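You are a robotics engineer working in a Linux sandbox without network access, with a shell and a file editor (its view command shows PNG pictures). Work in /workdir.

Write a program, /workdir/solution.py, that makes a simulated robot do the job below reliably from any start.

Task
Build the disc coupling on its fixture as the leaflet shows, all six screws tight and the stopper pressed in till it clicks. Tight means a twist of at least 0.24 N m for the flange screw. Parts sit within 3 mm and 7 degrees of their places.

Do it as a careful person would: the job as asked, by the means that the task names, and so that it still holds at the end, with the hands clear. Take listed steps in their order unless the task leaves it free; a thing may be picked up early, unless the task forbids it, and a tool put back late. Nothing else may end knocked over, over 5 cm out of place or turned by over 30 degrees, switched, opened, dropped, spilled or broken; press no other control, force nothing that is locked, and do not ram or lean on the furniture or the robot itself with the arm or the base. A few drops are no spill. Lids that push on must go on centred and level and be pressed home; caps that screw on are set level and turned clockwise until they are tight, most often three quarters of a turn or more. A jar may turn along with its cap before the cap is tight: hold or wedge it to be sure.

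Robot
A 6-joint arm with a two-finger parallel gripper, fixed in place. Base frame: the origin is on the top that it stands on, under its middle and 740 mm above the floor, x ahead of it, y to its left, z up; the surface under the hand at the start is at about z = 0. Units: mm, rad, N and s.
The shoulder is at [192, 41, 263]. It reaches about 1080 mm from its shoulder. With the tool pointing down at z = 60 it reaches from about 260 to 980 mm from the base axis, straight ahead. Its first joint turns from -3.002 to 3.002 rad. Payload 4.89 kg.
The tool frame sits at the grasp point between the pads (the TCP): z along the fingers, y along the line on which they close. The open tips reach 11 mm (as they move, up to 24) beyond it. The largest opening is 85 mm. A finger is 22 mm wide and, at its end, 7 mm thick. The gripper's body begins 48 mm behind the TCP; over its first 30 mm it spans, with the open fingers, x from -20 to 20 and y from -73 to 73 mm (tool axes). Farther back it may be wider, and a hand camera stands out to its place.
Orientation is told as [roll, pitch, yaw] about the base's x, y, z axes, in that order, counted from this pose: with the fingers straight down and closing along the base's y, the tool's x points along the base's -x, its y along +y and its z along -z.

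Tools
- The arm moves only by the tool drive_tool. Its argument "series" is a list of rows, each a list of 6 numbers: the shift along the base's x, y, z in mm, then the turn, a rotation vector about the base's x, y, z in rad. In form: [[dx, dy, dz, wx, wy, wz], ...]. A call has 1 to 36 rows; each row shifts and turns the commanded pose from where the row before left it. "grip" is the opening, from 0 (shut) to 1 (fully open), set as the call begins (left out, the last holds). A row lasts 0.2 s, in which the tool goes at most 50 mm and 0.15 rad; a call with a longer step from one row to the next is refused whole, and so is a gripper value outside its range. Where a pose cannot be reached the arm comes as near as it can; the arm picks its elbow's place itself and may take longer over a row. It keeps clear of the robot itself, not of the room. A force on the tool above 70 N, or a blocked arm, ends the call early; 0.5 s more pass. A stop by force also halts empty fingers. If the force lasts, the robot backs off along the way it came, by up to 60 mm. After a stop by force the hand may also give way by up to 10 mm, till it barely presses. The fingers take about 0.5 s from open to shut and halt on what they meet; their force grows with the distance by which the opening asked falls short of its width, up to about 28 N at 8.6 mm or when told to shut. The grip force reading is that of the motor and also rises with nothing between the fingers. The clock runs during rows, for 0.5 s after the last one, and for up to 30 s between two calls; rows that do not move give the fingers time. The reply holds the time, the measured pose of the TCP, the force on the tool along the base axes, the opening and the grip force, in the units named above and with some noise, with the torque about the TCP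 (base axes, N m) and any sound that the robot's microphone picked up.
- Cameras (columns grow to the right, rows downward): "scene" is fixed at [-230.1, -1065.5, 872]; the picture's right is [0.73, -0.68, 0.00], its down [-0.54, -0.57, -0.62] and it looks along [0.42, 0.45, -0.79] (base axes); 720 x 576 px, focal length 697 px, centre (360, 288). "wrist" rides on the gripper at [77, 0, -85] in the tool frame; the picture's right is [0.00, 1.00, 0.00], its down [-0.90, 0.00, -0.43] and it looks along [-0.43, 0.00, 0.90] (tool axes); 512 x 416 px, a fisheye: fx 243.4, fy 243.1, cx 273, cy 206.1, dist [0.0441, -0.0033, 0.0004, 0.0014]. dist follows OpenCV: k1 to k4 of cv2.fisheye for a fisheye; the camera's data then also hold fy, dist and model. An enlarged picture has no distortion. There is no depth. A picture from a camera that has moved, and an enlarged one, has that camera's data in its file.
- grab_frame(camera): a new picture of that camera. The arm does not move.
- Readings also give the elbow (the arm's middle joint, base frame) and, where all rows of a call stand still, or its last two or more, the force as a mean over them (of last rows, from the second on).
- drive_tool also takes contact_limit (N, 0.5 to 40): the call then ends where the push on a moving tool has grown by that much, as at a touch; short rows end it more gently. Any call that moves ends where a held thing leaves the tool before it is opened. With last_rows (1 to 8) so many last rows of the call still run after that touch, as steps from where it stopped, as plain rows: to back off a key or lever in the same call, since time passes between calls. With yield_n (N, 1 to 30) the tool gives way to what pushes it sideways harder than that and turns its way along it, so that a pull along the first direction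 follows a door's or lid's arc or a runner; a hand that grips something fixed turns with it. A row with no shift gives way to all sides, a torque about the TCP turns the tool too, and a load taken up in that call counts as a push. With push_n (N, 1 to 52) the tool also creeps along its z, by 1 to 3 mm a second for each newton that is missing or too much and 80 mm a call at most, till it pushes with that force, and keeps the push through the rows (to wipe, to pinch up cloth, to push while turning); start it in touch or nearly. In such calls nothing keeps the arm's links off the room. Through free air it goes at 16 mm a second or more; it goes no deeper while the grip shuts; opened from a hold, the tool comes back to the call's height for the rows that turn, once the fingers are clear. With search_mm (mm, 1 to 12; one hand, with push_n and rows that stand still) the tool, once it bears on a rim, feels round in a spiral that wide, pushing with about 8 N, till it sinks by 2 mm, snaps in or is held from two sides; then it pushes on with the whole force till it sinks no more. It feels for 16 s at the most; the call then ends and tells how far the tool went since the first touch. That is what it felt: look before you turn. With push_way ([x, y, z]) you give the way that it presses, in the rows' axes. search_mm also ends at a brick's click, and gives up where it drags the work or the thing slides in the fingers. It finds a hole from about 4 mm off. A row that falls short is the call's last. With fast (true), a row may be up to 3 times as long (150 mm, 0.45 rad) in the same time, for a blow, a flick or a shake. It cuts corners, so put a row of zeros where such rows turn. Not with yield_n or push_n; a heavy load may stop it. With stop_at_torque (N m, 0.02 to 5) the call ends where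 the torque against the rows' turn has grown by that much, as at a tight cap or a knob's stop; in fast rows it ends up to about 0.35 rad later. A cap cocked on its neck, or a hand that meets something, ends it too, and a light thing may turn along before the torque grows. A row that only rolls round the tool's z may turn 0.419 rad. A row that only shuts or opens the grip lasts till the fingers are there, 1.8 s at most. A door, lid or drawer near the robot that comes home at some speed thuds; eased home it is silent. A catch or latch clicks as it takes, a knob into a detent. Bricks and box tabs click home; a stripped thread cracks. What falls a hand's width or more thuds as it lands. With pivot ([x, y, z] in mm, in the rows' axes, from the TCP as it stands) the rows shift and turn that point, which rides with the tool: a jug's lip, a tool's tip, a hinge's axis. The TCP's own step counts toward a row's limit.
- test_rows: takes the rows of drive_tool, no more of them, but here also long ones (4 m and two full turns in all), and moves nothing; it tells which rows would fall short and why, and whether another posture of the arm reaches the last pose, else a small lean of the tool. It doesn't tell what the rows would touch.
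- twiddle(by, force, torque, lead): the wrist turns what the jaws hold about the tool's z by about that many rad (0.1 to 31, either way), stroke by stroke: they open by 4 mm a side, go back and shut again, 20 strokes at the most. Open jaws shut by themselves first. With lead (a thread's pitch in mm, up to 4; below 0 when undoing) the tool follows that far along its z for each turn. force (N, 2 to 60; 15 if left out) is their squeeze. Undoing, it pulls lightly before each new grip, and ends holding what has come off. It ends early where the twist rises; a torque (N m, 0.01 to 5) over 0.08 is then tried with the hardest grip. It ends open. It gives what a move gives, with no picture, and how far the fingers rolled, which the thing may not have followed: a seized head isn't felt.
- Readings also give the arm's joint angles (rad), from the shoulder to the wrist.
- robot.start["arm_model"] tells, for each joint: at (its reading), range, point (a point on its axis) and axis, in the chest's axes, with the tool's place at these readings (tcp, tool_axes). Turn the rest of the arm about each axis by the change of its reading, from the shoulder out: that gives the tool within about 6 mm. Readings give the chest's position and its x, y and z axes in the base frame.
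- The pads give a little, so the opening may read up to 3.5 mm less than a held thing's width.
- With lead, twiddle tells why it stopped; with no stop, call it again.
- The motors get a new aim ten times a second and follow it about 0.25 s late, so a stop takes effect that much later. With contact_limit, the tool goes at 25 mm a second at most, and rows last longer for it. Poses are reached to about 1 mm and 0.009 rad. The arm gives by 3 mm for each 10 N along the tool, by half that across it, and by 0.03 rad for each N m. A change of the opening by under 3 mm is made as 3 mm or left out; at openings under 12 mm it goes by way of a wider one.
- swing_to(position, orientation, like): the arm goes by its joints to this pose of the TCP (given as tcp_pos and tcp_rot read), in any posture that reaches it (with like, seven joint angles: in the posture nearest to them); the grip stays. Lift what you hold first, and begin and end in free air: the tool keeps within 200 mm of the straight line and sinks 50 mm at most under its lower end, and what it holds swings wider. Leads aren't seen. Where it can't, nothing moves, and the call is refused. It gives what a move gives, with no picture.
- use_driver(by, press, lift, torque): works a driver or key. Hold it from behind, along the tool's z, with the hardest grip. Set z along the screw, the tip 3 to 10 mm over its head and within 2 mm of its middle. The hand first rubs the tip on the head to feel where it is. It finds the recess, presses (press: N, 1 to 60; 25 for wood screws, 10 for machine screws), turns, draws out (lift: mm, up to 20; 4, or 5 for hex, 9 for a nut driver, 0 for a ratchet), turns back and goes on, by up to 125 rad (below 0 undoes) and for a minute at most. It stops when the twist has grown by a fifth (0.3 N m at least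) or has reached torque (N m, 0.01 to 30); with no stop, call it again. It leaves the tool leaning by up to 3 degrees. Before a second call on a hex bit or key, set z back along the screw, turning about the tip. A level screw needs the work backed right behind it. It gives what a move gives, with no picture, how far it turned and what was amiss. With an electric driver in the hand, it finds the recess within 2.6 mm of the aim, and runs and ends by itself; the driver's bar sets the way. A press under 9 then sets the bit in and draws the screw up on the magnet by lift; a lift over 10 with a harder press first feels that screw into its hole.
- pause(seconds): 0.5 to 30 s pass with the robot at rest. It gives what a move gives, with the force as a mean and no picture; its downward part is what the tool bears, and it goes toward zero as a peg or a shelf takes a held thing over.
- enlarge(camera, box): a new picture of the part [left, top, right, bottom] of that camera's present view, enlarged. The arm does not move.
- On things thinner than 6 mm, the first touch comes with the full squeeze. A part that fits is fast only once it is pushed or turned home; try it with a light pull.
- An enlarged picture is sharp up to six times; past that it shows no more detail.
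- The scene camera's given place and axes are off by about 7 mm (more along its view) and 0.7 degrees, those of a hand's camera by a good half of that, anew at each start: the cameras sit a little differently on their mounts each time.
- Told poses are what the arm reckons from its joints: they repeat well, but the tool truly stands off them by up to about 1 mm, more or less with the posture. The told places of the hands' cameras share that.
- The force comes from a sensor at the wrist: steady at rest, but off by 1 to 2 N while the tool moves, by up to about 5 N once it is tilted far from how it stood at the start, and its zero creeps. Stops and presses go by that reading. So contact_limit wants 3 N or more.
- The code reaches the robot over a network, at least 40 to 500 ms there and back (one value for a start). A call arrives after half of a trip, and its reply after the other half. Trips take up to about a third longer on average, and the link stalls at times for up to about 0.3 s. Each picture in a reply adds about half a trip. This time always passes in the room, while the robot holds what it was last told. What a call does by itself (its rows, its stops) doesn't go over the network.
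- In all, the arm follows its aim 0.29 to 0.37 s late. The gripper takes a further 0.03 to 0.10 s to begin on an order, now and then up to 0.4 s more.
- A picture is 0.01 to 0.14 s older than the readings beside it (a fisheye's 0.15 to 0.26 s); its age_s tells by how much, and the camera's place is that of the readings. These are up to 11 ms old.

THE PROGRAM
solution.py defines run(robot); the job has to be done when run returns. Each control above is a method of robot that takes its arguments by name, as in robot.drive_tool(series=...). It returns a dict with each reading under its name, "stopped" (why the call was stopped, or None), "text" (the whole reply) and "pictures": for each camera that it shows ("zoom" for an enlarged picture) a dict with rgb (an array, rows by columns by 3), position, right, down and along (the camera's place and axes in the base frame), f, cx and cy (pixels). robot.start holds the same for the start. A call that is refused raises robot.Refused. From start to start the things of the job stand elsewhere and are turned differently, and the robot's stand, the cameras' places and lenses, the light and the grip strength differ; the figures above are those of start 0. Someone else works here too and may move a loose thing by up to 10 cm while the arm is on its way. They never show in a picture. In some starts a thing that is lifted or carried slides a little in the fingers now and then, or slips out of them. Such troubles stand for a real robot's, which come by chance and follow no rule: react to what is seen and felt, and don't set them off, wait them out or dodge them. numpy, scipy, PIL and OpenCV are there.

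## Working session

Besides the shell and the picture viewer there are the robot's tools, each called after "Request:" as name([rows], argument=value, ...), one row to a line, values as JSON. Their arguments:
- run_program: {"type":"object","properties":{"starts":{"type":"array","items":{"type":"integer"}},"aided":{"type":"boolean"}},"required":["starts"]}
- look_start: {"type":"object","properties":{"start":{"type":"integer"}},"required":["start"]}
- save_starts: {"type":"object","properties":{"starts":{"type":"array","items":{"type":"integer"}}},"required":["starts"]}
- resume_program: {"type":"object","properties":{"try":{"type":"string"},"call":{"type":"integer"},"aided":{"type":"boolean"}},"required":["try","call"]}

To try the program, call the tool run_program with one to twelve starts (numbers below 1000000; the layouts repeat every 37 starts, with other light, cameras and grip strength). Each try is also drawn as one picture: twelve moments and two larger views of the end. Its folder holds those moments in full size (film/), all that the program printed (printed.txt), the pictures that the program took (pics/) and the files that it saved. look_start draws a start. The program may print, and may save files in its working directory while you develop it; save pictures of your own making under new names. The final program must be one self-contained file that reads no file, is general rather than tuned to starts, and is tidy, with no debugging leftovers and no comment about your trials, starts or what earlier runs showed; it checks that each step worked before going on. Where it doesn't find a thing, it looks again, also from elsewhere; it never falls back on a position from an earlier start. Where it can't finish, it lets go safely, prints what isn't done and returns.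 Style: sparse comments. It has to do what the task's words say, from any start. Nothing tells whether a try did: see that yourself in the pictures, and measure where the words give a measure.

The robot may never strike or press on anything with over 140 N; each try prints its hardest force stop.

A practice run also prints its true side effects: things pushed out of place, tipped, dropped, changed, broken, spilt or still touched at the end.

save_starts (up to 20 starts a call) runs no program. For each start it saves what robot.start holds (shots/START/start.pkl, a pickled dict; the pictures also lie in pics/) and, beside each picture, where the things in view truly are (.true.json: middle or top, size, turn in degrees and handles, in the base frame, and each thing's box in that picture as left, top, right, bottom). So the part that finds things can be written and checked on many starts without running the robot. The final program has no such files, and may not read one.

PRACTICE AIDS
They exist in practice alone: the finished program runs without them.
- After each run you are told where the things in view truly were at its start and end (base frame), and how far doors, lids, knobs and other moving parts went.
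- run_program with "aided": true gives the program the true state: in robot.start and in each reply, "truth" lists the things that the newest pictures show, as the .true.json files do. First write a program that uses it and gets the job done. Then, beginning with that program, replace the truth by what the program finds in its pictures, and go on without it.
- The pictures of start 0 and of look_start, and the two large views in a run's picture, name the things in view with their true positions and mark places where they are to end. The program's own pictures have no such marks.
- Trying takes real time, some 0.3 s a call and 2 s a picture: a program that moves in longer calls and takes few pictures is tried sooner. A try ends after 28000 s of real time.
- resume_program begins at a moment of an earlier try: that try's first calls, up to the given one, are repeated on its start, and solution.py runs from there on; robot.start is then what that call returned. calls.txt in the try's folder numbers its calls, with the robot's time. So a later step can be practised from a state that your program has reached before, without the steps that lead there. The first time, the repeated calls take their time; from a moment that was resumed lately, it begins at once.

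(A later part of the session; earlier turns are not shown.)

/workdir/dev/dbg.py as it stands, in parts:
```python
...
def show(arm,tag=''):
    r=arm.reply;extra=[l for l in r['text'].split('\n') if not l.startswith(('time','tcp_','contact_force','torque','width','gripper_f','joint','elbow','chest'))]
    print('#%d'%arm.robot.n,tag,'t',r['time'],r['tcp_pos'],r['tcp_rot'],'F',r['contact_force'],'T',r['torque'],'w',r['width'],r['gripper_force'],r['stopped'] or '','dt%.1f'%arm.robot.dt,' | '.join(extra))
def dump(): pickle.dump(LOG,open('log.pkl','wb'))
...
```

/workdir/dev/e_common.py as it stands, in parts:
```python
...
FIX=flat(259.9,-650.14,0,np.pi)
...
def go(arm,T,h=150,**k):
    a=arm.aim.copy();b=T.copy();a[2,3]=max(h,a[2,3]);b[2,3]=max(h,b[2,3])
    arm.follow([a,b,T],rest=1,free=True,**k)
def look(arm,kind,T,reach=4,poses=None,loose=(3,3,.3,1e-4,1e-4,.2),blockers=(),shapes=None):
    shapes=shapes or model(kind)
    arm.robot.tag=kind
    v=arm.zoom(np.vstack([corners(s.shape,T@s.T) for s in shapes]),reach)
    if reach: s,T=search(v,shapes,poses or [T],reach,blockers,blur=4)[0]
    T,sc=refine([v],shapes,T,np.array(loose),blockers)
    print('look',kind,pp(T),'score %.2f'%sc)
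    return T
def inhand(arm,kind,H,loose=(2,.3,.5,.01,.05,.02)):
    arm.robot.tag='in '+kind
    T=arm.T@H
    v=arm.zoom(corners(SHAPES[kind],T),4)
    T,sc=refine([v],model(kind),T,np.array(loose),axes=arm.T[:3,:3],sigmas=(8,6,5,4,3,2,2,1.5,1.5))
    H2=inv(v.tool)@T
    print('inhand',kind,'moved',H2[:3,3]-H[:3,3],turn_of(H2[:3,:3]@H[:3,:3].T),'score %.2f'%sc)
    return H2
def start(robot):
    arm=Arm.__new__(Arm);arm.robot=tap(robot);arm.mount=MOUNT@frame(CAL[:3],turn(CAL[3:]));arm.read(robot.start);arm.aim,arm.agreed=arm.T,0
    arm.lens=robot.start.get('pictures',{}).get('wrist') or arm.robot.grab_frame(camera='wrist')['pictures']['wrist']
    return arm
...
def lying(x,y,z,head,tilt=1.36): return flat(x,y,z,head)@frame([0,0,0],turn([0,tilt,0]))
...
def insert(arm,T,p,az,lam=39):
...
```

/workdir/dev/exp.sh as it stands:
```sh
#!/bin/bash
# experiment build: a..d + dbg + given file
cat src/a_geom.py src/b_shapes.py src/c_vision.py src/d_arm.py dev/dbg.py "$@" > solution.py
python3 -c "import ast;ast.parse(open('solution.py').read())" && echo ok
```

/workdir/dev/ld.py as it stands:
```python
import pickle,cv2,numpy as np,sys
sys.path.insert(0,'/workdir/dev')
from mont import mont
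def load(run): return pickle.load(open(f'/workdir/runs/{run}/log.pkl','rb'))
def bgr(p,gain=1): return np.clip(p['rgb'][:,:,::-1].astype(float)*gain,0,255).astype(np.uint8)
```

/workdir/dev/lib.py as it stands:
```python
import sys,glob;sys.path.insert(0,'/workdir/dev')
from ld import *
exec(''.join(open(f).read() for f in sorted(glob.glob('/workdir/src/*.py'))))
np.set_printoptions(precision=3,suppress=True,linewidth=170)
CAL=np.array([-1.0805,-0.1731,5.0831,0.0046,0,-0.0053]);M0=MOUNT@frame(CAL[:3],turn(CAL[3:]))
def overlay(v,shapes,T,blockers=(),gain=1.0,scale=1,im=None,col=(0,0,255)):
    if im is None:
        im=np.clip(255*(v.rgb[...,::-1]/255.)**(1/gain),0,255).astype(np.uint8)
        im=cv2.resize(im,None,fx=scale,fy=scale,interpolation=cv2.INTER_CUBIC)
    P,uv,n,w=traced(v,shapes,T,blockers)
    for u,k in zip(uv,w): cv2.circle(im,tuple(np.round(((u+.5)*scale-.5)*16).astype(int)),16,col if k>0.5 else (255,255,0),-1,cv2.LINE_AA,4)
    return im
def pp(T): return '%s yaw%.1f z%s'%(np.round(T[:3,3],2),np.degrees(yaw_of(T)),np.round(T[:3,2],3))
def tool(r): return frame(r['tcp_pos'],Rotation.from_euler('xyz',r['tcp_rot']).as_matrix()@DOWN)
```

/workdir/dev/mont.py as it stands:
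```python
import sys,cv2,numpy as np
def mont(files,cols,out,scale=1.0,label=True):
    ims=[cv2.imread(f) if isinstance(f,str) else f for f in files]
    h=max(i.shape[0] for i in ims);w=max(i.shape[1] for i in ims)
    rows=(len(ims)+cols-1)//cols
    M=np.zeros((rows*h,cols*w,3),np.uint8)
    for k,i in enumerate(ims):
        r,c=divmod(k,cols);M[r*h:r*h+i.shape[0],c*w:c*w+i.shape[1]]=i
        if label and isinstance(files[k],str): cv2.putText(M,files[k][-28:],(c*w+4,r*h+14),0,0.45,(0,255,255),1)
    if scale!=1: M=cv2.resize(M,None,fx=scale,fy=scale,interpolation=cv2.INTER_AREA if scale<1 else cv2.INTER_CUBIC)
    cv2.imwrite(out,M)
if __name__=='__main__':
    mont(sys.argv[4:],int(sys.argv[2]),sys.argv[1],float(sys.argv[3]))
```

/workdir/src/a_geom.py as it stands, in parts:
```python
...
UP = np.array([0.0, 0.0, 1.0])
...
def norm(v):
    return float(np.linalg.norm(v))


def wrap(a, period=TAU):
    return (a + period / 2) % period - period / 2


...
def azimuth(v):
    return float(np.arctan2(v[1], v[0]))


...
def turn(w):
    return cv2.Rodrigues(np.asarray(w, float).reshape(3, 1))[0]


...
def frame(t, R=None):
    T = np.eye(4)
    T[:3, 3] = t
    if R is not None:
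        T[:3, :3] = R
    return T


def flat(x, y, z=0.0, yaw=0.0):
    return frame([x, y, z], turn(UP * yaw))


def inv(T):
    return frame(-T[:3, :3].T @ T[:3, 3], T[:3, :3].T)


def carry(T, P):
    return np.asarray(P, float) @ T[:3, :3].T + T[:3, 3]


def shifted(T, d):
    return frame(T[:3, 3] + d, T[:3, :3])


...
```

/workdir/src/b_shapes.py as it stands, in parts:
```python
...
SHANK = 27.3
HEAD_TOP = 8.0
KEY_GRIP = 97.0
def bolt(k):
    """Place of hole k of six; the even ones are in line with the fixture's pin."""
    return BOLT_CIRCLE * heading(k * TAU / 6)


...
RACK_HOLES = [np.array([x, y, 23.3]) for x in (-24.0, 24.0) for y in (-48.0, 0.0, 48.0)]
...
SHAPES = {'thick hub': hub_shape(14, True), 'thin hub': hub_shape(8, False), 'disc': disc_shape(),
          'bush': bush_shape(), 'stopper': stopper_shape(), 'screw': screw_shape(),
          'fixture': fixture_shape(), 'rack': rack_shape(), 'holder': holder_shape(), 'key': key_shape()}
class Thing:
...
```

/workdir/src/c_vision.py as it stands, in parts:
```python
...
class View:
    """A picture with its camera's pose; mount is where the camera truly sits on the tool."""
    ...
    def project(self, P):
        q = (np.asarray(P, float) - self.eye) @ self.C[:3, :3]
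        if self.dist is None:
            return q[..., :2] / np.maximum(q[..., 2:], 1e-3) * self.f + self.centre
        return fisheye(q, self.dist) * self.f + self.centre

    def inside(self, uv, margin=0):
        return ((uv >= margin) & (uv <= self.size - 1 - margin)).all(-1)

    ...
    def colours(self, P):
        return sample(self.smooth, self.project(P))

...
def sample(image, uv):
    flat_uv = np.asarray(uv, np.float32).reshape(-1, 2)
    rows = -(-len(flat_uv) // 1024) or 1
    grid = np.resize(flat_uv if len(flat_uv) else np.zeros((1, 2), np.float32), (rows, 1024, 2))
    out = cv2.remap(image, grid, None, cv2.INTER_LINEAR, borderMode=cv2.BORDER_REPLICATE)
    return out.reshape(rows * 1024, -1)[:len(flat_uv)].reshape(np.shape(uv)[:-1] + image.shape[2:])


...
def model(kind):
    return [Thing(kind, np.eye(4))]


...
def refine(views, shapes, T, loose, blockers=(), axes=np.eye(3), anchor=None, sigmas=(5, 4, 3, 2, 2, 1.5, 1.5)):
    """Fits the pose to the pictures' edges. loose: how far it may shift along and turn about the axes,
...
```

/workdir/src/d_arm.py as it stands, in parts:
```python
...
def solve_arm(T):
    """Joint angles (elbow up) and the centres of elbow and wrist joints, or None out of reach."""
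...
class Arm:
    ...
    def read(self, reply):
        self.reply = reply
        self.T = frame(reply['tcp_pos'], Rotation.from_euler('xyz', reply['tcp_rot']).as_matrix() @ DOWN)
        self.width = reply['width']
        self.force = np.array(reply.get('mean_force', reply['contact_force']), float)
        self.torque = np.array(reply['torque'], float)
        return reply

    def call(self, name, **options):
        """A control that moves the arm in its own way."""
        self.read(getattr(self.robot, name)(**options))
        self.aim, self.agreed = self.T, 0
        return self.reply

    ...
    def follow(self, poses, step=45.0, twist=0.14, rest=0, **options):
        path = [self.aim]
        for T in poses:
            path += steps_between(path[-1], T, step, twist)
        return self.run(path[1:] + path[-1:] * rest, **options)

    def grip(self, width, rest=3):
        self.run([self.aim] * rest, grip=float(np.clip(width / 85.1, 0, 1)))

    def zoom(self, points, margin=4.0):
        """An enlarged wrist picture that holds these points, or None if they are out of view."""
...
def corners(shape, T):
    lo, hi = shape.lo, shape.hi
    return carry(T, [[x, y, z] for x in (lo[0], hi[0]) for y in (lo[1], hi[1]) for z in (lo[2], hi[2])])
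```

Request:
resume_program(try="006_start0", call=152)

```text
start 0: the program ran to its end; ended at 439 s after 40 calls; force stops 0; side effects: none; picture: runs/011_start0/film.png
truly, at the start (base frame, mm): thick lobed hub middle [115.0, -493.0, 16.0], turned -115.0 degrees; flex disc middle [394.0, -613.0, 6.0], turned -89.0 degrees; thin lobed hub middle [322.0, -387.0, 16.0], turned 75.0 degrees; spacer bush middle [248.0, -815.0, 8.0], turned -18.0 degrees; spacer bush middle [128.0, -809.0, 8.0], turned -124.0 degrees; spacer bush middle [245.0, -536.0, 8.0], turned -100.0 degrees; spacer bush middle [272.0, -750.0, 8.0], turned -147.0 degrees; spacer bush middle [427.0, -951.0, 8.0], turned -162.0 degrees; spacer bush middle [159.0, -764.0, 8.0], turned 65.0 degrees; flange screw middle [432.0, -712.0, 7.0], turned 110.0 degrees; flange screw middle [211.0, -816.0, 7.0], turned -21.0 degrees; flange screw middle [314.0, -615.0, 11.0], turned -62.0 degrees; flange screw middle [153.0, -682.0, 7.0], turned 123.0 degrees; flange screw middle [287.0, -951.0, 7.0], turned -26.0 degrees; flange screw middle [212.0, -745.0, 7.0], turned -116.0 degrees; bore stopper middle [89.0, -865.0, 9.0], turned -16.0 degrees
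truly, at the end (base frame, mm): thick lobed hub middle [261.0, -650.0, 36.0], turned -92.0 degrees; flex disc middle [260.0, -650.0, 42.0], turned -92.0 degrees; thin lobed hub middle [322.0, -387.0, 16.0], turned 75.0 degrees; spacer bush middle [248.0, -815.0, 8.0], turned -18.0 degrees; spacer bush middle [242.0, -680.0, 39.0], turned -104.0 degrees; spacer bush middle [272.0, -750.0, 8.0], turned -147.0 degrees; spacer bush middle [427.0, -951.0, 8.0], turned -162.0 degrees; spacer bush middle [295.0, -652.0, 39.0], turned 64.0 degrees; flange screw middle [432.0, -712.0, 7.0], turned 110.0 degrees; flange screw middle [211.0, -816.0, 7.0], turned -21.0 degrees; flange screw middle [314.0, -615.0, 11.0], turned -62.0 degrees; flange screw middle [244.0, -620.0, 38.0], turned 142.0 degrees; flange screw middle [287.0, -951.0, 7.0], turned -26.0 degrees; flange screw middle [212.0, -745.0, 7.0], turned -116.0 degrees; bore stopper middle [89.0, -865.0, 9.0], turned -16.0 degrees; screw block middle [362.0, -805.0, 12.0], turned -90.0 degrees
 1.573, 1.997]
look screw [ 242.32 -619.75   51.25] yaw0.0 z[-0.01   0.004  1.   ] score 0.43
#24 tw t 348.7 [242.8, -619.1, 76.9] [-0.008, 0.007, -1.202] F [-0.7, -0.4, -0.3] T [0.04, -0.08, 0.01] w 18.8 0.1  dt40.8 mean force: [-0.72, -0.06, -0.31] | fingers rolled: 3.997 | strokes: 3
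[-1.489, 0.656, 0.0, 1.712, 2.363, 1.581, -0.286]
look screw [ 242.52 -619.73   49.89] yaw0.0 z[ 0.012 -0.01   1.   ] score 0.53
#26 tw t 416.1 [244.7, -620.1, 74.9] [-0.002, -0.021, 2.107] F [-0.7, 0.5, -0.8] T [-0.07, -0.09, 0.01] w 18.8 0.1  dt135.0 mean force: [-0.85, -0.14, -0.44] | fingers rolled: 18.675 | strokes: 7
look screw [ 242.52 -619.7    47.78] yaw0.0 z[-0.004  0.019  1.   ] score 0.47
#28 grip t 419.1 [244.1, -620.5, 75.1] [0.002, -0.021, 2.103] F [-3.0, -1.6, -0.8] T [0.02, -0.04, -0.08] w 11.9 27.7  dt4.1 mean force: [-2.76, -1.08, -0.35]
#29 turn t 420.8 [244.2, -620.7, 75.0] [0.002, -0.019, 2.068] F [-0.8, -0.1, 2.0] T [-0.03, -0.04, -0.02] w 11.6 27.8  dt4.2 mean force: [-1.06, -0.09, 1.85]
#30 turn t 422.7 [244.3, -620.5, 75.0] [0.004, -0.019, 2.033] F [-2.4, -2.2, -0.5] T [-0.05, -0.03, 0.05] w 11.6 27.7  dt4.2 mean force: [-2.44, -2.07, -0.34]
#31 turn t 424.4 [244.4, -620.7, 75.0] [0.005, -0.017, 1.99] F [0.2, -1.5, -0.2] T [-0.02, -0.04, 0.11] w 11.6 27.9  dt4.2 mean force: [-0.43, -1.66, 0.05]
#32 turn t 426.2 [244.3, -620.6, 75.0] [0.005, -0.019, 1.955] F [-0.5, 0.3, -0.6] T [-0.05, -0.08, 0.16] w 11.6 28.1  dt4.4 mean force: [-0.76, 0.11, -0.29]
#33 turn t 428.0 [244.4, -620.8, 75.0] [0.007, -0.024, 1.913] F [-0.6, -0.3, -0.2] T [-0.07, -0.13, 0.18] w 11.9 28.1  dt4.4 mean force: [-0.74, -0.36, -0.3]
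#34 turn t 429.7 [244.3, -620.8, 75.0] [0.007, -0.026, 1.873] F [-0.6, 0.4, -0.6] T [-0.07, -0.04, 0.17] w 11.9 27.9  dt4.4 mean force: [-0.91, -0.01, -0.36]
#35 turn t 431.4 [244.3, -620.8, 75.0] [0.007, -0.026, 1.833] F [-0.7, -0.3, -0.4] T [0.0, -0.06, 0.16] w 12.5 28.1  dt4.2 mean force: [-0.83, -0.19, -0.44]
#36 turn t 433.1 [244.2, -620.8, 75.0] [0.007, -0.027, 1.796] F [-0.5, 0.0, -0.6] T [-0.01, -0.06, 0.18] w 12.5 27.6  dt4.0 mean force: [-0.8, 0.02, -0.34]
#37 turn t 434.9 [244.2, -620.6, 75.0] [0.009, -0.025, 1.756] F [-1.1, -0.3, -0.6] T [0.0, -0.09, 0.16] w 12.5 28.1  dt4.8 mean force: [-1.9, -0.86, -0.52]
#38 turn t 436.6 [244.0, -620.5, 75.0] [0.007, -0.023, 1.741] F [1.4, -1.9, -0.5] T [-0.04, -0.11, 0.13] w 12.5 28.3  dt4.7 mean force: [1.47, -1.87, -0.55]
look screw [ 242.69 -619.72   48.03] yaw-0.0 z[0.023 0.007 1.   ] score 0.41
```

```bash
cd /workdir; head -24 runs/011_start0/printed.txt | cut -c1-400
```

```text
look screw [ 146.71 -689.85    8.61] yaw-129.7 z[-0.625 -0.752  0.209] score 0.77
#4 at t 265.9 [139.3, -698.8, 26.8] [0.002, 0.686, -2.26] F [1.3, 1.8, -0.6] T [-0.11, 0.07, -0.05] w 34.3 0.0  dt1.4 
  off [-0.125 -0.189  0.108  0.003 -0.005  0.003]
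#5 shut t 267.8 [139.3, -698.8, 26.9] [0.002, 0.686, -2.26] F [1.4, 1.5, -0.2] T [-0.12, 0.11, -0.04] w 17.5 28.1  dt1.1 mean force: [1.37, 1.82, -0.2]
#6 lifted t 269.5 [139.5, -698.6, 76.5] [0.002, 0.686, -2.26] F [1.2, 2.0, -0.8] T [-0.13, 0.07, -0.07] w 17.5 27.4  dt1.9 
inhand screw moved [-0.381 -0.098  0.379] [0.002 0.002 0.   ] score 0.81
inhand screw moved [-0.023  0.068 -0.007] [ 0.002 -0.001 -0.002] score 0.75
#11 down t 280.7 [234.2, -605.8, 76.2] [-0.002, -0.677, -1.046] F [-4.0, -1.7, 0.3] T [0.21, -0.43, 0.41] w 17.5 28.0  dt2.4 
  screw [ 242.16 -619.74   61.02] yaw-60.2 z[0.001 0.003 1.   ] [ 242.4   -619.829   47.5  ]
look screw [ 242.17 -620.05   51.95] yaw-0.0 z[-0.012 -0.001  1.   ] score 0.54
#17 at t 291.5 [242.3, -620.1, 78.0] [-0.004, -0.002, -1.047] F [-0.8, -0.5, 0.1] T [0.06, -0.12, 0.02] w 21.4 0.1  dt1.0 
#18 tw t 297.9 [242.2, -620.0, 78.2] [-0.002, -0.003, -1.548] F [-0.2, -0.1, -0.7] T [0.0, -0.02, 0.01] w 18.8 0.0  dt9.0 mean force: [-0.51, 0.08, -0.17] | fingers rolled: 0.506 | strokes: 1
[-1.492, 0.653, 0.0, 1.717, 2.372, 1.573, 0.056]
look screw [ 242.16 -619.8    51.81] yaw-0.0 z[-0.003 -0.018  1.   ] score 0.48
#20 tw t 305.3 [241.9, -619.8, 78.1] [-0.004, -0.004, -2.546] F [-0.6, 0.2, -0.4] T [-0.04, -0.08, 0.0] w 18.8 0.1  dt9.8 mean force: [-0.54, 0.16, -0.18] | fingers rolled: 0.995 | strokes: 1
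[-1.492, 0.653, 0.0, 1.714, 2.367, 1.576, 1.054]
look screw [ 242.24 -619.71   51.92] yaw-0.0 z[-0.002 -0.007  1.   ] score 0.49
#22 tw t 321.9 [241.8, -619.4, 77.8] [-0.004, -0.003, 2.792] F [-0.5, 0.5, -0.1] T [-0.09, -0.07, 0.01] w 18.8 0.1  dt27.3 mean force: [-0.5, 0.16, -0.18] | fingers rolled: 2.007 | strokes: 3
[-1.494, 0.654, 0.0, 1.714, 2.363, 1.573, 1.997]
look screw [ 242.32 -619.75   51.25] yaw0.0 z[-0.01   0.004  1.   ] score 0.43
#24 tw t 348.7 [242.8, -619.1, 76.9] [-0.008, 0.007, -1.202] F [-0.7, -0.4, -0.3] T [0.04, -0.08, 0.01] w 18.8 0.1  dt40.8 mean force: [-0.72, -0.06, -0.31] | fingers rolled: 3.997 | strokes: 3
[-1.489, 0.656, 0.0, 1.712, 2.363, 1.581, -0.286]
look screw [ 242.52 -619.73   49.89] yaw0.0 z[ 0.012 -0.01   1.   ] score 0.53
#26 tw t 416.1 [244.7, -620.1, 74.9] [-0.002, -0.021, 2.107] F [-0.7, 0.5, -0.8] T [-0.07, -0.09, 0.01] w 18.8 0.1  dt135.0 mean force: [-0.85, -0.14, -0.44] | fingers rolled: 18.675 | strokes: 7
```

```bash
cd /workdir
ls shots/0 shots/0/pics; python3 - <<'E'
import json
print(json.dumps(json.load(open('/workdir/shots/0/pics/000_scene.true.json')))[:600])
E
cat > dev/t3.py <<'E'
from lib import *
import json
ims=[]
for s in range(37):
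    st=pickle.load(open(f'/workdir/shots/{s}/start.pkl','rb'));v=View(st['pictures']['scene'])
    tr=json.load(open(glob.glob(f'/workdir/shots/{s}/pics/*scene.true.json')[0]));tr=tr if isinstance(tr,list) else tr['things']
    c=np.mean([t['middle'] for t in tr],0)
    g=np.arange(-400,400,1.5);X,Y=np.meshgrid(g+c[0],g+c[1]);P=np.dstack([X,Y,0*X+104]);C=v.colours(P)
    red=(C[...,0]>2.2*C[...,1])&(C[...,0]>2*C[...,2])&(C[...,0]>50)&v.inside(v.project(P))
    lab,n=ndimage.label(red);out=[]
    for k in range(1,n+1):
        p=P[lab==k][:,:2]
        if 500<len(p)*2.25<3500:
            w,e=np.linalg.eigh(np.cov(p.T));m=p.mean(0);r=m-[60,0]
            if 17<w[1]**.5<27: out.append('%s r=%.0f off-radial %.0f'%(m.round(0),norm(r),np.degrees(wrap(azimuth(e[:,1])-azimuth(r),np.pi))))
    print(s,c[:2].round(0),out)
E
python3 dev/t3.py
```

```text
shots/0:
pics
start.pkl

shots/0/pics:
000_scene.json
000_scene.png
000_scene.true.json
000_wrist.json
000_wrist.png
000_wrist.true.json
{"time_s": 0.0, "things": [{"name": "thick lobed hub", "centre": [115.0, -493.0, 16.0], "size": [92.0, 91.0, 32.0], "yaw": -115.0, "tilt": 0, "foot_top_z": [0.0, 32.0], "box": [239, 276, 299, 328]}, {"name": "flex disc", "centre": [394.0, -613.0, 6.0], "size": [83.0, 92.0, 12.0], "yaw": -89.0, "tilt": 0, "foot_top_z": [0.0, 12.0], "box": [419, 230, 475, 273]}, {"name": "thin lobed hub", "centre": [322.0, -387.0, 16.0], "size": [92.0, 91.0, 32.0], "yaw": 75.0, "tilt": 0, "foot_top_z": [0.0, 32.0], "box": [298, 184, 350, 224]}, {"name": "spacer bush", "centre": [248.0, -815.0, 8.0], "size": [19.Traceback (most recent call last):
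  File "/workdir/dev/t3.py", line 7, in <module>
    c=np.mean([t['middle'] for t in tr],0)
               ~^^^^^^^^^^
KeyError: 'middle'
```

```bash
cd /workdir; sed -i "s/t\['middle'\]/t['centre']/" dev/t3.py; python3 dev/t3.py; python3 - <<'E'
import json,glob,collections
C=collections.Counter()
for f in glob.glob('/workdir/shots/*/pics/*.true.json'):
    for t in json.load(open(f))['things']: C[t['name']]+=1
print(C)
E
```

```text
0 [ 250. -719.] ['[ 338. -937.] r=977 off-radial -18']
1 [ 237. -712.] ['[ 306. -920.] r=953 off-radial -16']
2 [ 209. -701.] ['[ 319. -920.] r=955 off-radial -39']
3 [ 645. -288.] ['[ 889. -456.] r=946 off-radial -15']
4 [ 174. -657.] ['[ 364. -952.] r=999 off-radial -47']
5 [ 259. -595.] ['[ 307. -894.] r=928 off-radial -41']
6 [ 222. -605.] ['[ 274. -791.] r=820 off-radial -26']
7 [ 708. -427.] []
8 [ 188. -702.] ['[ 311. -873.] r=909 off-radial 16']
9 [ 248. -661.] []
10 [ 653. -303.] ['[ 869. -413.] r=908 off-radial -28']
11 [ 166. -680.] []
12 [ 201. -700.] ['[ 330. -939.] r=977 off-radial -30']
13 [ 238. -622.] []
14 [ 177. -624.] ['[ 332. -851.] r=894 off-radial -47']
15 [ 281. -690.] ['[  372. -1006.] r=1053 off-radial -10']
16 [ 568. -182.] ['[ 849. -308.] r=847 off-radial -49']
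17 [ 221. -678.] ['[ 395. -907.] r=967 off-radial -2']
18 [ 255. -688.] ['[ 310. -887.] r=921 off-radial -44']
19 [ 671. -313.] ['[ 854. -466.] r=921 off-radial -9']
20 [ 221. -723.] ['[ 226. -961.] r=976 off-radial 8']
21 [ 661. -327.] ['[ 881. -388.] r=908 off-radial -22']
22 [ 190. -669.] ['[ 308. -933.] r=965 off-radial -10']
23 [ 225. -592.] ['[ 312. -852.] r=888 off-radial -26']
24 [ 226. -676.] ['[ 327. -948.] r=985 off-radial 12']
25 [ 600. -294.] ['[ 880. -328.] r=883 off-radial 4']
26 [ 582. -279.] ['[ 768. -388.] r=807 off-radial -30']
27 [ 228. -714.] ['[ 446. -940.] r=1016 off-radial -43']
28 [ 664. -370.] ['[ 921. -431.] r=962 off-radial -50']
29 [300. 657.] ['[385. 914.] r=970 off-radial -29']
30 [ 658. -368.] ['[ 884. -465.] r=946 off-radial -4']
31 [ 218. -558.] ['[ 371. -800.] r=859 off-radial -21']
32 [ 176. -634.] ['[ 293. -892.] r=922 off-radial -38']
33 [ 227. -569.] ['[ 293. -769.] r=804 off-radial -32']
34 [ 554. -310.] ['[ 722. -362.] r=755 off-radial -12']
35 [ 230. -682.] ['[ 286. -856.] r=885 off-radial -10']
36 [ 253. -602.] ['[ 226. -886.] r=901 off-radial -13']
Counter({'spacer bush': 444, 'flange screw': 444, 'thick lobed hub': 74, 'flex disc': 74, 'thin lobed hub': 74, 'bore stopper': 74})
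```

```bash
cd /workdir; cat >> dev/e_common.py <<'E'
RACK=flat(361.67,-805.15);HOLD=flat(339.6,-940.05)
def key_grasp(T,lam,flip,depth=0.):
    R=T[:3,:3]@turn(UP*np.pi*flip)@np.diag([1.,-1,-1])@turn([0,lam,0])
    return frame(carry(T,UP*KEY_GRIP)-R[:,2]*depth,R)
def snap(arm,tag,P,m=6): arm.robot.tag=tag;return arm.zoom(np.atleast_2d(P),m)
E
cat > dev/e5.py <<'E'

def run(robot):
    arm=start(robot)
    try:
        p=carry(FIX,bolt(5)+UP*47.5);az=azimuth(p-FIX[:3,3])
        insert(arm,lying(146.9,-689.4,8.65,4.02),p,az)
        K=flat(339.6,-940.05,7,1.57)
        lam=-0.45
        G=key_grasp(K,lam,0,3);print(pp(G),solve_arm(G)[0],solve_arm(shifted(G,UP*60))[0])
        go(arm,G@frame([0,0,-60]),230,grip=40/85.1)
        K=look(arm,'key',K,3,loose=(2,2,2,.03,.03,.1),blockers=[Thing('holder',HOLD)])
        look(arm,'holder',HOLD,3,loose=(2,2,.3,1e-4,1e-4,.1),blockers=[Thing('key',K)])
        G=key_grasp(K,lam,0,3)
        arm.follow([G@frame([0,0,-25]),G],step=10,rest=1,contact_limit=6);show(arm,'at')
        arm.grip(0);show(arm,'shut');H=inv(arm.T)@K
        arm.follow([shifted(G,UP*55)],step=5,rest=2,contact_limit=10);show(arm,'lifted')
        H=inhand(arm,'key',H,loose=(1,1,3,.02,.02,.02))
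        snap(arm,'tip',carry(arm.T@H,[[0,0,0],[0,0,20]]),10)
        # touch the rack's top
        Q=carry(RACK,[-24,24,23.3]);T=flat(*Q,1.57)@inv(H)
        go(arm,shifted(T,UP*15),190)
        arm.follow([shifted(T,-UP*10)],step=1,contact_limit=4);show(arm,'touch');print('tip',pp(arm.T@H))
        dz=(arm.T@H)[2,3]-23.3
        snap(arm,'tip',carry(arm.T@H,[[0,0,0],[0,0,20]]),10)
        Q=carry(RACK,RACK_HOLES[2]);T=flat(*(Q+UP*dz),1.57)@inv(H)
        arm.follow([shifted(arm.aim,UP*8),shifted(T,UP*4)],rest=1,free=True)
        snap(arm,'tip',carry(arm.T@H,[[0,0,0],[0,0,20]]),10)
        arm.follow([shifted(T,-UP*26)],step=2,contact_limit=6);show(arm,'in');print('tip',pp(arm.T@H))
        K=arm.T@H
        arm.grip(40);show(arm,'open')
        arm.follow([arm.aim@frame([0,0,-50])],rest=1,free=True)
        K=look(arm,'key',K,3,loose=(3,3,2,.05,.05,.1),blockers=[Thing('rack',RACK)])
        G=key_grasp(K,0,0,-3)
        arm.follow([G@frame([0,0,-50])],rest=1,free=True)
        K=look(arm,'key',K,3,loose=(3,3,2,.05,.05,.1),blockers=[Thing('rack',RACK)])
        G=key_grasp(K,0,0,-3)
        arm.follow([G@frame([0,0,-25]),G],step=10,rest=1,contact_limit=6);show(arm,'at')
        arm.grip(0);show(arm,'shut');H=inv(arm.T)@K
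        arm.follow([G@frame([0,0,-70])],step=5,rest=2,contact_limit=10);show(arm,'lifted')
        H=inhand(arm,'key',H,loose=(1,1,1,.02,.02,.02));print(pp(H))
        snap(arm,'tip',carry(arm.T@H,[[0,0,0],[0,0,20]]),10)
        T=flat(*(p+UP*(12+6+dz)),1.57)@inv(H)
        go(arm,T,200);show(arm,'over')
        snap(arm,'tip',carry(arm.T@H,[[0,0,0],[0,0,-10]]),10)
        for k in range(2):
            arm.call('use_driver',by=40,press=10,lift=5,torque=0.45);show(arm,'driver');print('tip',pp(arm.T@H))
            snap(arm,'tip',carry(arm.T@H,[[0,0,0],[0,0,-10]]),10)
            break
    finally: dump()
E
dev/exp.sh dev/e_common.py dev/e5.py; cat > dev/t4.py <<'E'
from lib import *
exec(open('dev/e_common.py').read())
K=flat(339.6,-940.05,7,1.57)
for lam in (-.45,.45):
  for flip in (0,1):
    G=key_grasp(K,lam,flip,3);s=solve_arm(shifted(G,UP*60));print(lam,flip,G[:3,2],G[:3,0],s and s[0])
E
python3 dev/t4.py
```

```text
ok
-0.45 0 [-0.    -0.435 -0.9  ] [ 0.001  0.9   -0.435] [-1.4    1.19   0.584  2.218  1.645  0.155]
-0.45 1 [ 0.     0.435 -0.9  ] [-0.001 -0.9   -0.435] None
0.45 0 [ 0.     0.435 -0.9  ] [0.001 0.9   0.435] None
0.45 1 [-0.    -0.435 -0.9  ] [-0.001 -0.9    0.435] [-1.4    1.19   0.584  2.218  1.645 -2.987]
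```

Request:
resume_program(try="006_start0", call=152)

```text
start 0: the program ran to its end; ended at 396 s after 41 calls; force stops 0; side effects: cp key is still touched; picture: runs/012_start0/film.png
truly, at the start (base frame, mm): thick lobed hub middle [115.0, -493.0, 16.0], turned -115.0 degrees; flex disc middle [394.0, -613.0, 6.0], turned -89.0 degrees; thin lobed hub middle [322.0, -387.0, 16.0], turned 75.0 degrees; spacer bush middle [248.0, -815.0, 8.0], turned -18.0 degrees; spacer bush middle [128.0, -809.0, 8.0], turned -124.0 degrees; spacer bush middle [245.0, -536.0, 8.0], turned -100.0 degrees; spacer bush middle [272.0, -750.0, 8.0], turned -147.0 degrees; spacer bush middle [427.0, -951.0, 8.0], turned -162.0 degrees; spacer bush middle [159.0, -764.0, 8.0], turned 65.0 degrees; flange screw middle [432.0, -712.0, 7.0], turned 110.0 degrees; flange screw middle [211.0, -816.0, 7.0], turned -21.0 degrees; flange screw middle [314.0, -615.0, 11.0], turned -62.0 degrees; flange screw middle [153.0, -682.0, 7.0], turned 123.0 degrees; flange screw middle [287.0, -951.0, 7.0], turned -26.0 degrees; flange screw middle [212.0, -745.0, 7.0], turned -116.0 degrees; bore stopper middle [89.0, -865.0, 9.0], turned -16.0 degrees
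truly, at the end (base frame, mm): thick lobed hub middle [260.0, -650.0, 36.0], turned -91.0 degrees; flex disc middle [259.0, -650.0, 42.0], turned -91.0 degrees; thin lobed hub middle [322.0, -387.0, 16.0], turned 75.0 degrees; spacer bush middle [248.0, -815.0, 8.0], turned -18.0 degrees; spacer bush middle [242.0, -680.0, 39.0], turned -102.0 degrees; spacer bush middle [272.0, -750.0, 8.0], turned -147.0 degrees; spacer bush middle [427.0, -951.0, 8.0], turned -162.0 degrees; spacer bush middle [294.0, -650.0, 39.0], turned 64.0 degrees; flange screw middle [432.0, -712.0, 7.0], turned 110.0 degrees; flange screw middle [211.0, -816.0, 7.0], turned -21.0 degrees; flange screw middle [314.0, -615.0, 11.0], turned -62.0 degrees; flange screw middle [243.0, -619.0, 42.0], turned 65.0 degrees; flange screw middle [287.0, -951.0, 7.0], turned -26.0 degrees; flange screw middle [212.0, -745.0, 7.0], turned -116.0 degrees; bore stopper middle [89.0, -865.0, 9.0], turned -16.0 degrees; red hex key middle [245.0, -619.0, 120.0], turned 138.0 degrees
[-3.1, -1.5, 0.9] T [0.2, -0.37, 0.22] w 15.8 27.4  dt1.1 mean force: [-2.96, -1.35, 0.54]
#19 lifted t 299.6 [339.5, -941.2, 159.9] [-0.003, -0.431, -1.571] F [-3.1, -1.3, -0.7] T [0.12, -0.38, 0.21] w 15.8 27.8  dt2.7 mean force: [-2.99, -1.54, -0.8]
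inhand key moved [ 0.302  0.256 -0.628] [-0.005  0.007  0.   ] score 0.96
#23 touch t 308.6 [337.2, -780.1, 122.9] [-0.009, -0.45, -1.572] F [-3.3, -1.5, 0.7] T [0.15, -0.39, 0.25] w 15.8 28.1 stopped in row 20: the force on the tool changed by as much as was asked; the commanded pose now lies on the row's line, as far along as the tool got dt2.7 stopped in row 20: the force on the tool changed by as much as was asked; the commanded pose now lies on the row's line, as far along as the tool got
tip [ 336.93 -781.33   23.56] yaw89.9 z[ 0.003 -0.003  1.   ]
#27 in t 315.7 [337.7, -755.4, 104.8] [-0.002, -0.456, -1.576] F [-3.1, -1.5, 1.5] T [0.17, -0.38, 0.25] w 15.8 27.9 stopped in row 15: the force on the tool changed by as much as was asked; the commanded pose now lies on the row's line, as far along as the tool got dt2.5 stopped in row 15: the force on the tool changed by as much as was asked; the commanded pose now lies on the row's line, as far along as the tool got
tip [ 338.05 -757.23    5.47] yaw89.9 z[-0.003  0.003  1.   ]
#28 open t 317.6 [337.7, -755.4, 104.8] [-0.002, -0.456, -1.576] F [-3.0, -1.6, 0.1] T [0.17, -0.37, 0.24] w 40.3 0.1  dt1.4 mean force: [-3.12, -1.64, 0.31]
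look key [ 337.23 -758.81    5.  ] yaw89.5 z[ 0.003 -0.011  1.   ] score 0.96
look key [ 337.66 -758.32    3.89] yaw89.7 z[0.002 0.    1.   ] score 0.96
#33 at t 326.6 [337.6, -758.7, 98.2] [0.004, 0.002, -1.574] F [-0.5, -0.3, -0.1] T [0.04, -0.07, 0.03] w 40.3 0.0  dt1.4 
#34 shut t 328.5 [337.7, -758.7, 98.5] [0.006, 0.002, -1.574] F [-1.1, -0.2, 0.3] T [0.04, -0.21, 0.01] w 15.5 28.0  dt1.0 mean force: [-0.59, -0.17, 0.2]
#35 lifted t 333.0 [337.7, -758.3, 167.7] [0.004, 0.002, -1.574] F [-0.8, 0.4, -1.3] T [-0.06, -0.12, 0.0] w 15.5 28.0  dt2.8 mean force: [-0.79, 0.21, -1.23]
inhand key moved [ 0.434  0.063 -0.001] [-0.004 -0.002  0.001] score 0.84
[ 0.63 -0.54 94.61] yaw0.2 z[ 0.004  0.004 -1.   ]
#38 over t 337.0 [242.6, -621.0, 160.6] [0.005, 0.003, -1.569] F [-0.9, 0.0, -0.4] T [0.0, -0.13, 0.01] w 15.5 27.7  dt1.7 
#40 driver t 395.2 [244.1, -618.6, 158.4] [-0.025, -0.03, 2.407] F [-0.3, -0.1, -1.1] T [0.0, -0.05, -0.01] w 15.5 27.9  dt68.1 turned: 0.698
tip [ 244.41 -614.96   63.86] yaw-42.3 z[ 0.006 -0.044  0.999]
```

```bash
cd /workdir; tail -n +8 runs/012_start0/printed.txt | cut -c1-500; python3 - <<'E'
import sys;sys.path.insert(0,'dev')
from ld import *
L=load('012_start0');print([t for t,r,p in L])
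mont([bgr(p,1.3) for t,r,p in L[4:]],4,'v/a.png',0.7)
E
```

```text
#11 down t 280.9 [235.1, -606.3, 75.5] [-0.005, -0.688, -1.042] F [-4.1, -1.8, 0.0] T [0.19, -0.44, 0.43] w 17.5 27.7  dt2.1 
  screw [ 242.89 -620.02   60.41] yaw-59.9 z[0.001 0.003 1.   ] [ 242.4   -619.829   47.5  ]
[ 339.6  -938.75  106.7 ] yaw90.0 z[-0.    -0.435 -0.9  ] [-1.4    1.252  0.615  2.311  1.645  0.155] [-1.4    1.19   0.584  2.218  1.645  0.155]
look key [ 339.43 -941.18    4.82] yaw90.0 z[ 0.004 -0.015  1.   ] score 0.95
look holder [ 339.78 -939.69    0.29] yaw-0.0 z[-0. -0.  1.] score 0.87
#17 at t 293.8 [339.7, -941.3, 104.4] [-0.003, -0.431, -1.571] F [-2.9, -1.0, 0.4] T [0.14, -0.35, 0.21] w 39.6 0.1  dt1.7 
#18 shut t 295.8 [339.6, -941.3, 104.6] [-0.005, -0.431, -1.571] F [-3.1, -1.5, 0.9] T [0.2, -0.37, 0.22] w 15.8 27.4  dt1.1 mean force: [-2.96, -1.35, 0.54]
#19 lifted t 299.6 [339.5, -941.2, 159.9] [-0.003, -0.431, -1.571] F [-3.1, -1.3, -0.7] T [0.12, -0.38, 0.21] w 15.8 27.8  dt2.7 mean force: [-2.99, -1.54, -0.8]
inhand key moved [ 0.302  0.256 -0.628] [-0.005  0.007  0.   ] score 0.96
#23 touch t 308.6 [337.2, -780.1, 122.9] [-0.009, -0.45, -1.572] F [-3.3, -1.5, 0.7] T [0.15, -0.39, 0.25] w 15.8 28.1 stopped in row 20: the force on the tool changed by as much as was asked; the commanded pose now lies on the row's line, as far along as the tool got dt2.7 stopped in row 20: the force on the tool changed by as much as was asked; the commanded pose now lies on the row's line, as far along as the tool got
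tip [ 336.93 -781.33   23.56] yaw89.9 z[ 0.003 -0.003  1.   ]
#27 in t 315.7 [337.7, -755.4, 104.8] [-0.002, -0.456, -1.576] F [-3.1, -1.5, 1.5] T [0.17, -0.38, 0.25] w 15.8 27.9 stopped in row 15: the force on the tool changed by as much as was asked; the commanded pose now lies on the row's line, as far along as the tool got dt2.5 stopped in row 15: the force on the tool changed by as much as was asked; the commanded pose now lies on the row's line, as far along as the tool got
tip [ 338.05 -757.23    5.47] yaw89.9 z[-0.003  0.003  1.   ]
#28 open t 317.6 [337.7, -755.4, 104.8] [-0.002, -0.456, -1.576] F [-3.0, -1.6, 0.1] T [0.17, -0.37, 0.24] w 40.3 0.1  dt1.4 mean force: [-3.12, -1.64, 0.31]
look key [ 337.23 -758.81    5.  ] yaw89.5 z[ 0.003 -0.011  1.   ] score 0.96
look key [ 337.66 -758.32    3.89] yaw89.7 z[0.002 0.    1.   ] score 0.96
#33 at t 326.6 [337.6, -758.7, 98.2] [0.004, 0.002, -1.574] F [-0.5, -0.3, -0.1] T [0.04, -0.07, 0.03] w 40.3 0.0  dt1.4 
#34 shut t 328.5 [337.7, -758.7, 98.5] [0.006, 0.002, -1.574] F [-1.1, -0.2, 0.3] T [0.04, -0.21, 0.01] w 15.5 28.0  dt1.0 mean force: [-0.59, -0.17, 0.2]
#35 lifted t 333.0 [337.7, -758.3, 167.7] [0.004, 0.002, -1.574] F [-0.8, 0.4, -1.3] T [-0.06, -0.12, 0.0] w 15.5 28.0  dt2.8 mean force: [-0.79, 0.21, -1.23]
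inhand key moved [ 0.434  0.063 -0.001] [-0.004 -0.002  0.001] score 0.84
[ 0.63 -0.54 94.61] yaw0.2 z[ 0.004  0.004 -1.   ]
#38 over t 337.0 [242.6, -621.0, 160.6] [0.005, 0.003, -1.569] F [-0.9, 0.0, -0.4] T [0.0, -0.13, 0.01] w 15.5 27.7  dt1.7 
#40 driver t 395.2 [244.1, -618.6, 158.4] [-0.025, -0.03, 2.407] F [-0.3, -0.1, -1.1] T [0.0, -0.05, -0.01] w 15.5 27.9  dt68.1 turned: 0.698
tip [ 244.41 -614.96   63.86] yaw-42.3 z[ 0.006 -0.044  0.999]
['', 'screw', 'in screw', 'in screw', 'key', 'holder', 'in key', 'tip', 'tip', 'tip', 'key', 'key', 'in key', 'tip', 'tip', 'tip']
```

View /workdir/v/a.png

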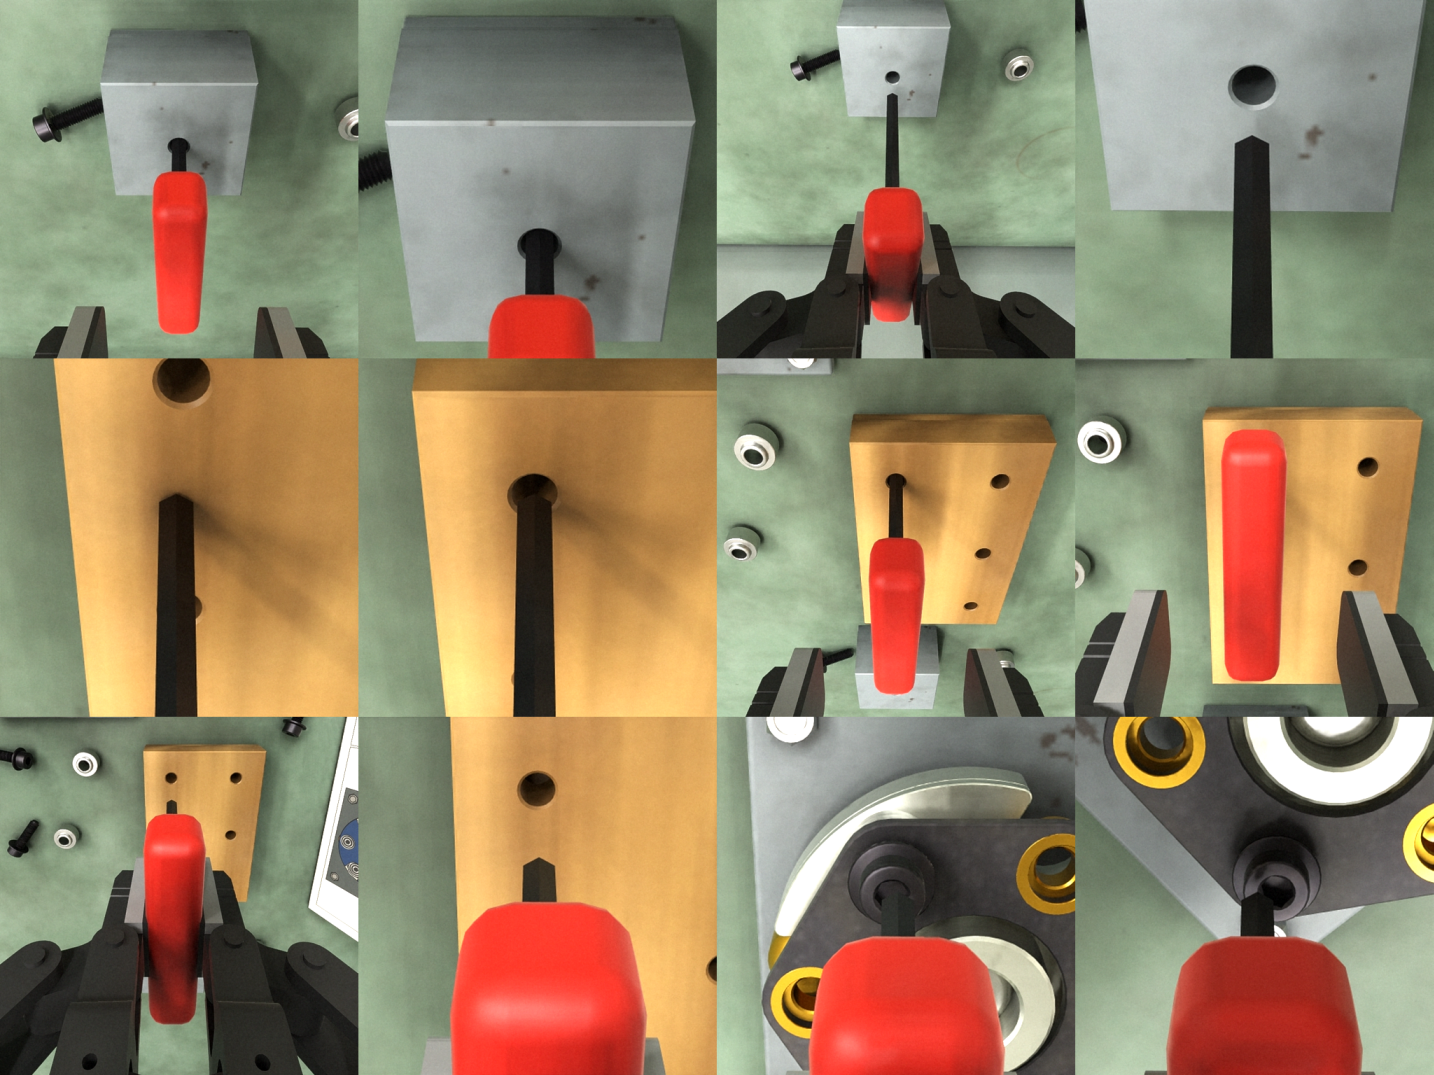

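```bash
cd /workdir
cat > dev/t5.py <<'E'
from lib import *
ims=[]
for run,k in (('009_start0',-1),('011_start0',4),('011_start0',-1),('012_start0',-1)):
    t,r,p=load(run)[k];v=View(p,M0,20)
    z=60 if k!=-1 or run!='011_start0' else 55.7
    c={'009_start0':(242.3,-619.9),'011_start0':(242.3,-620) if k==4 else (243.6,-620),'012_start0':(243,-619.3)}[run]
    g=np.arange(-11,11,.05);X,Y=np.meshgrid(g+c[0],c[1]-g);C=sample(v.rgb,v.project(np.dstack([X,Y,0*X+z])))
    im=np.clip(C[...,::-1]*3.,0,255).astype(np.uint8)
    for a in range(0,440,20): im[a,:6]=im[:6,a]=(0,255,255)
    ims.append(im)
mont(ims,4,'v/a.png',0.85)
E
python3 dev/t5.py; grep -n driver runs/012_start0/calls.txt; ls runs/012_start0/film
```

```text
192:192 395.2 s use_driver
00_254s.png
01_268s.png
02_268s.png
03_283s.png
04_300s.png
05_300s.png
06_316s.png
07_316s.png
08_333s.png
09_395s.png
10_395s.png
11_396s.png
```

View /workdir/v/a.png

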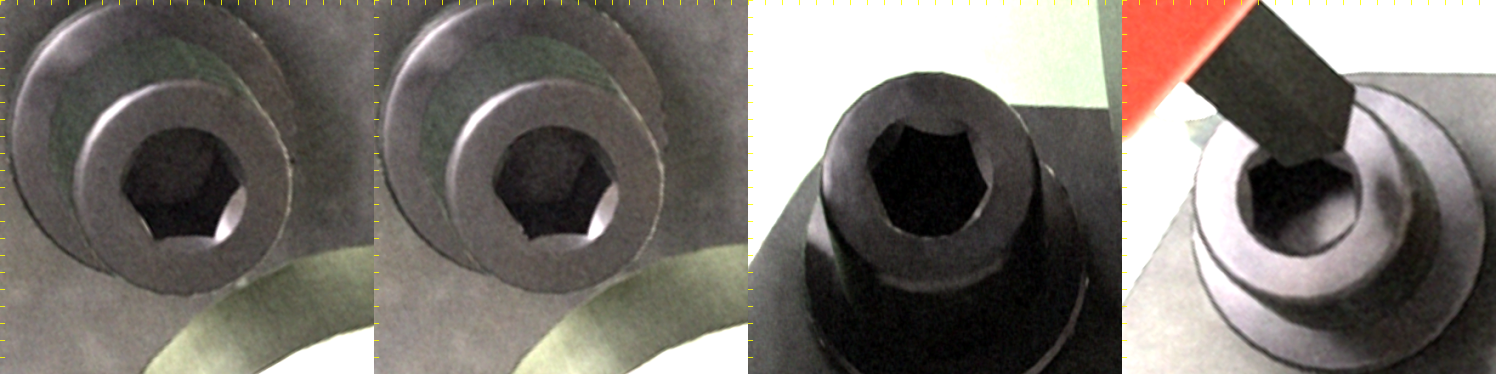

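```bash
cd /workdir; sed -n 186,193p runs/012_start0/calls.txt; cat > dev/e6.py <<'E'

def run(robot):
    arm=start(robot)
    try:
        p=carry(FIX,bolt(5)+UP*47.5)
        H=frame([0.63,-0.54,94.61],np.diag([1.,-1,-1]));S=frame(p+UP*4.3)
        for k in range(3):
            T=flat(*(p+UP*20),1.57)@inv(H)
            arm.follow([shifted(arm.aim,UP*8),shifted(T,[0,-12,6])],rest=1,free=True)
            H=inhand(arm,'key',H,loose=(1,1,.3,.02,.02,.02));print(pp(H))
            arm.robot.tag='screw';v=arm.zoom(corners(SHAPES['screw'],S)[1::2],3)
            bl=[Thing('key',arm.T@H),Thing('disc',FIX@flat(0,0,35.5))]
            S,sc=refine([v],model('screw'),S,np.array([1,1,1,1e-4,1e-4,1e-4]),bl);print('screw',pp(S),sc)
            T=flat(*(S[:3,3]+UP*13),1.57)@inv(H)
            arm.follow([T],rest=1,free=True);print('tip',pp(arm.T@H))
            arm.call('use_driver',by=40,press=10,lift=5,torque=0.45);show(arm,'driver');print('tip',pp(arm.T@H))
            snap(arm,'tip',carry(arm.T@H,[[0,0,0],[0,0,-10]]),10)
            if arm.reply['stopped']: break
    finally: dump()
E
dev/exp.sh dev/e_common.py dev/e6.py; (for i in $(seq 60); do top -b -n1 | sed -n '3p;8,9p'; sleep 5; done > /tmp/top.log 2>&1 &) 
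```

```text
186 328.5 s drive_tool
187 333.0 s drive_tool
188 333.5 s enlarge
189 334.2 s enlarge
190 337.0 s drive_tool
191 337.6 s enlarge
192 395.2 s use_driver
193 395.7 s enlarge
ok
```

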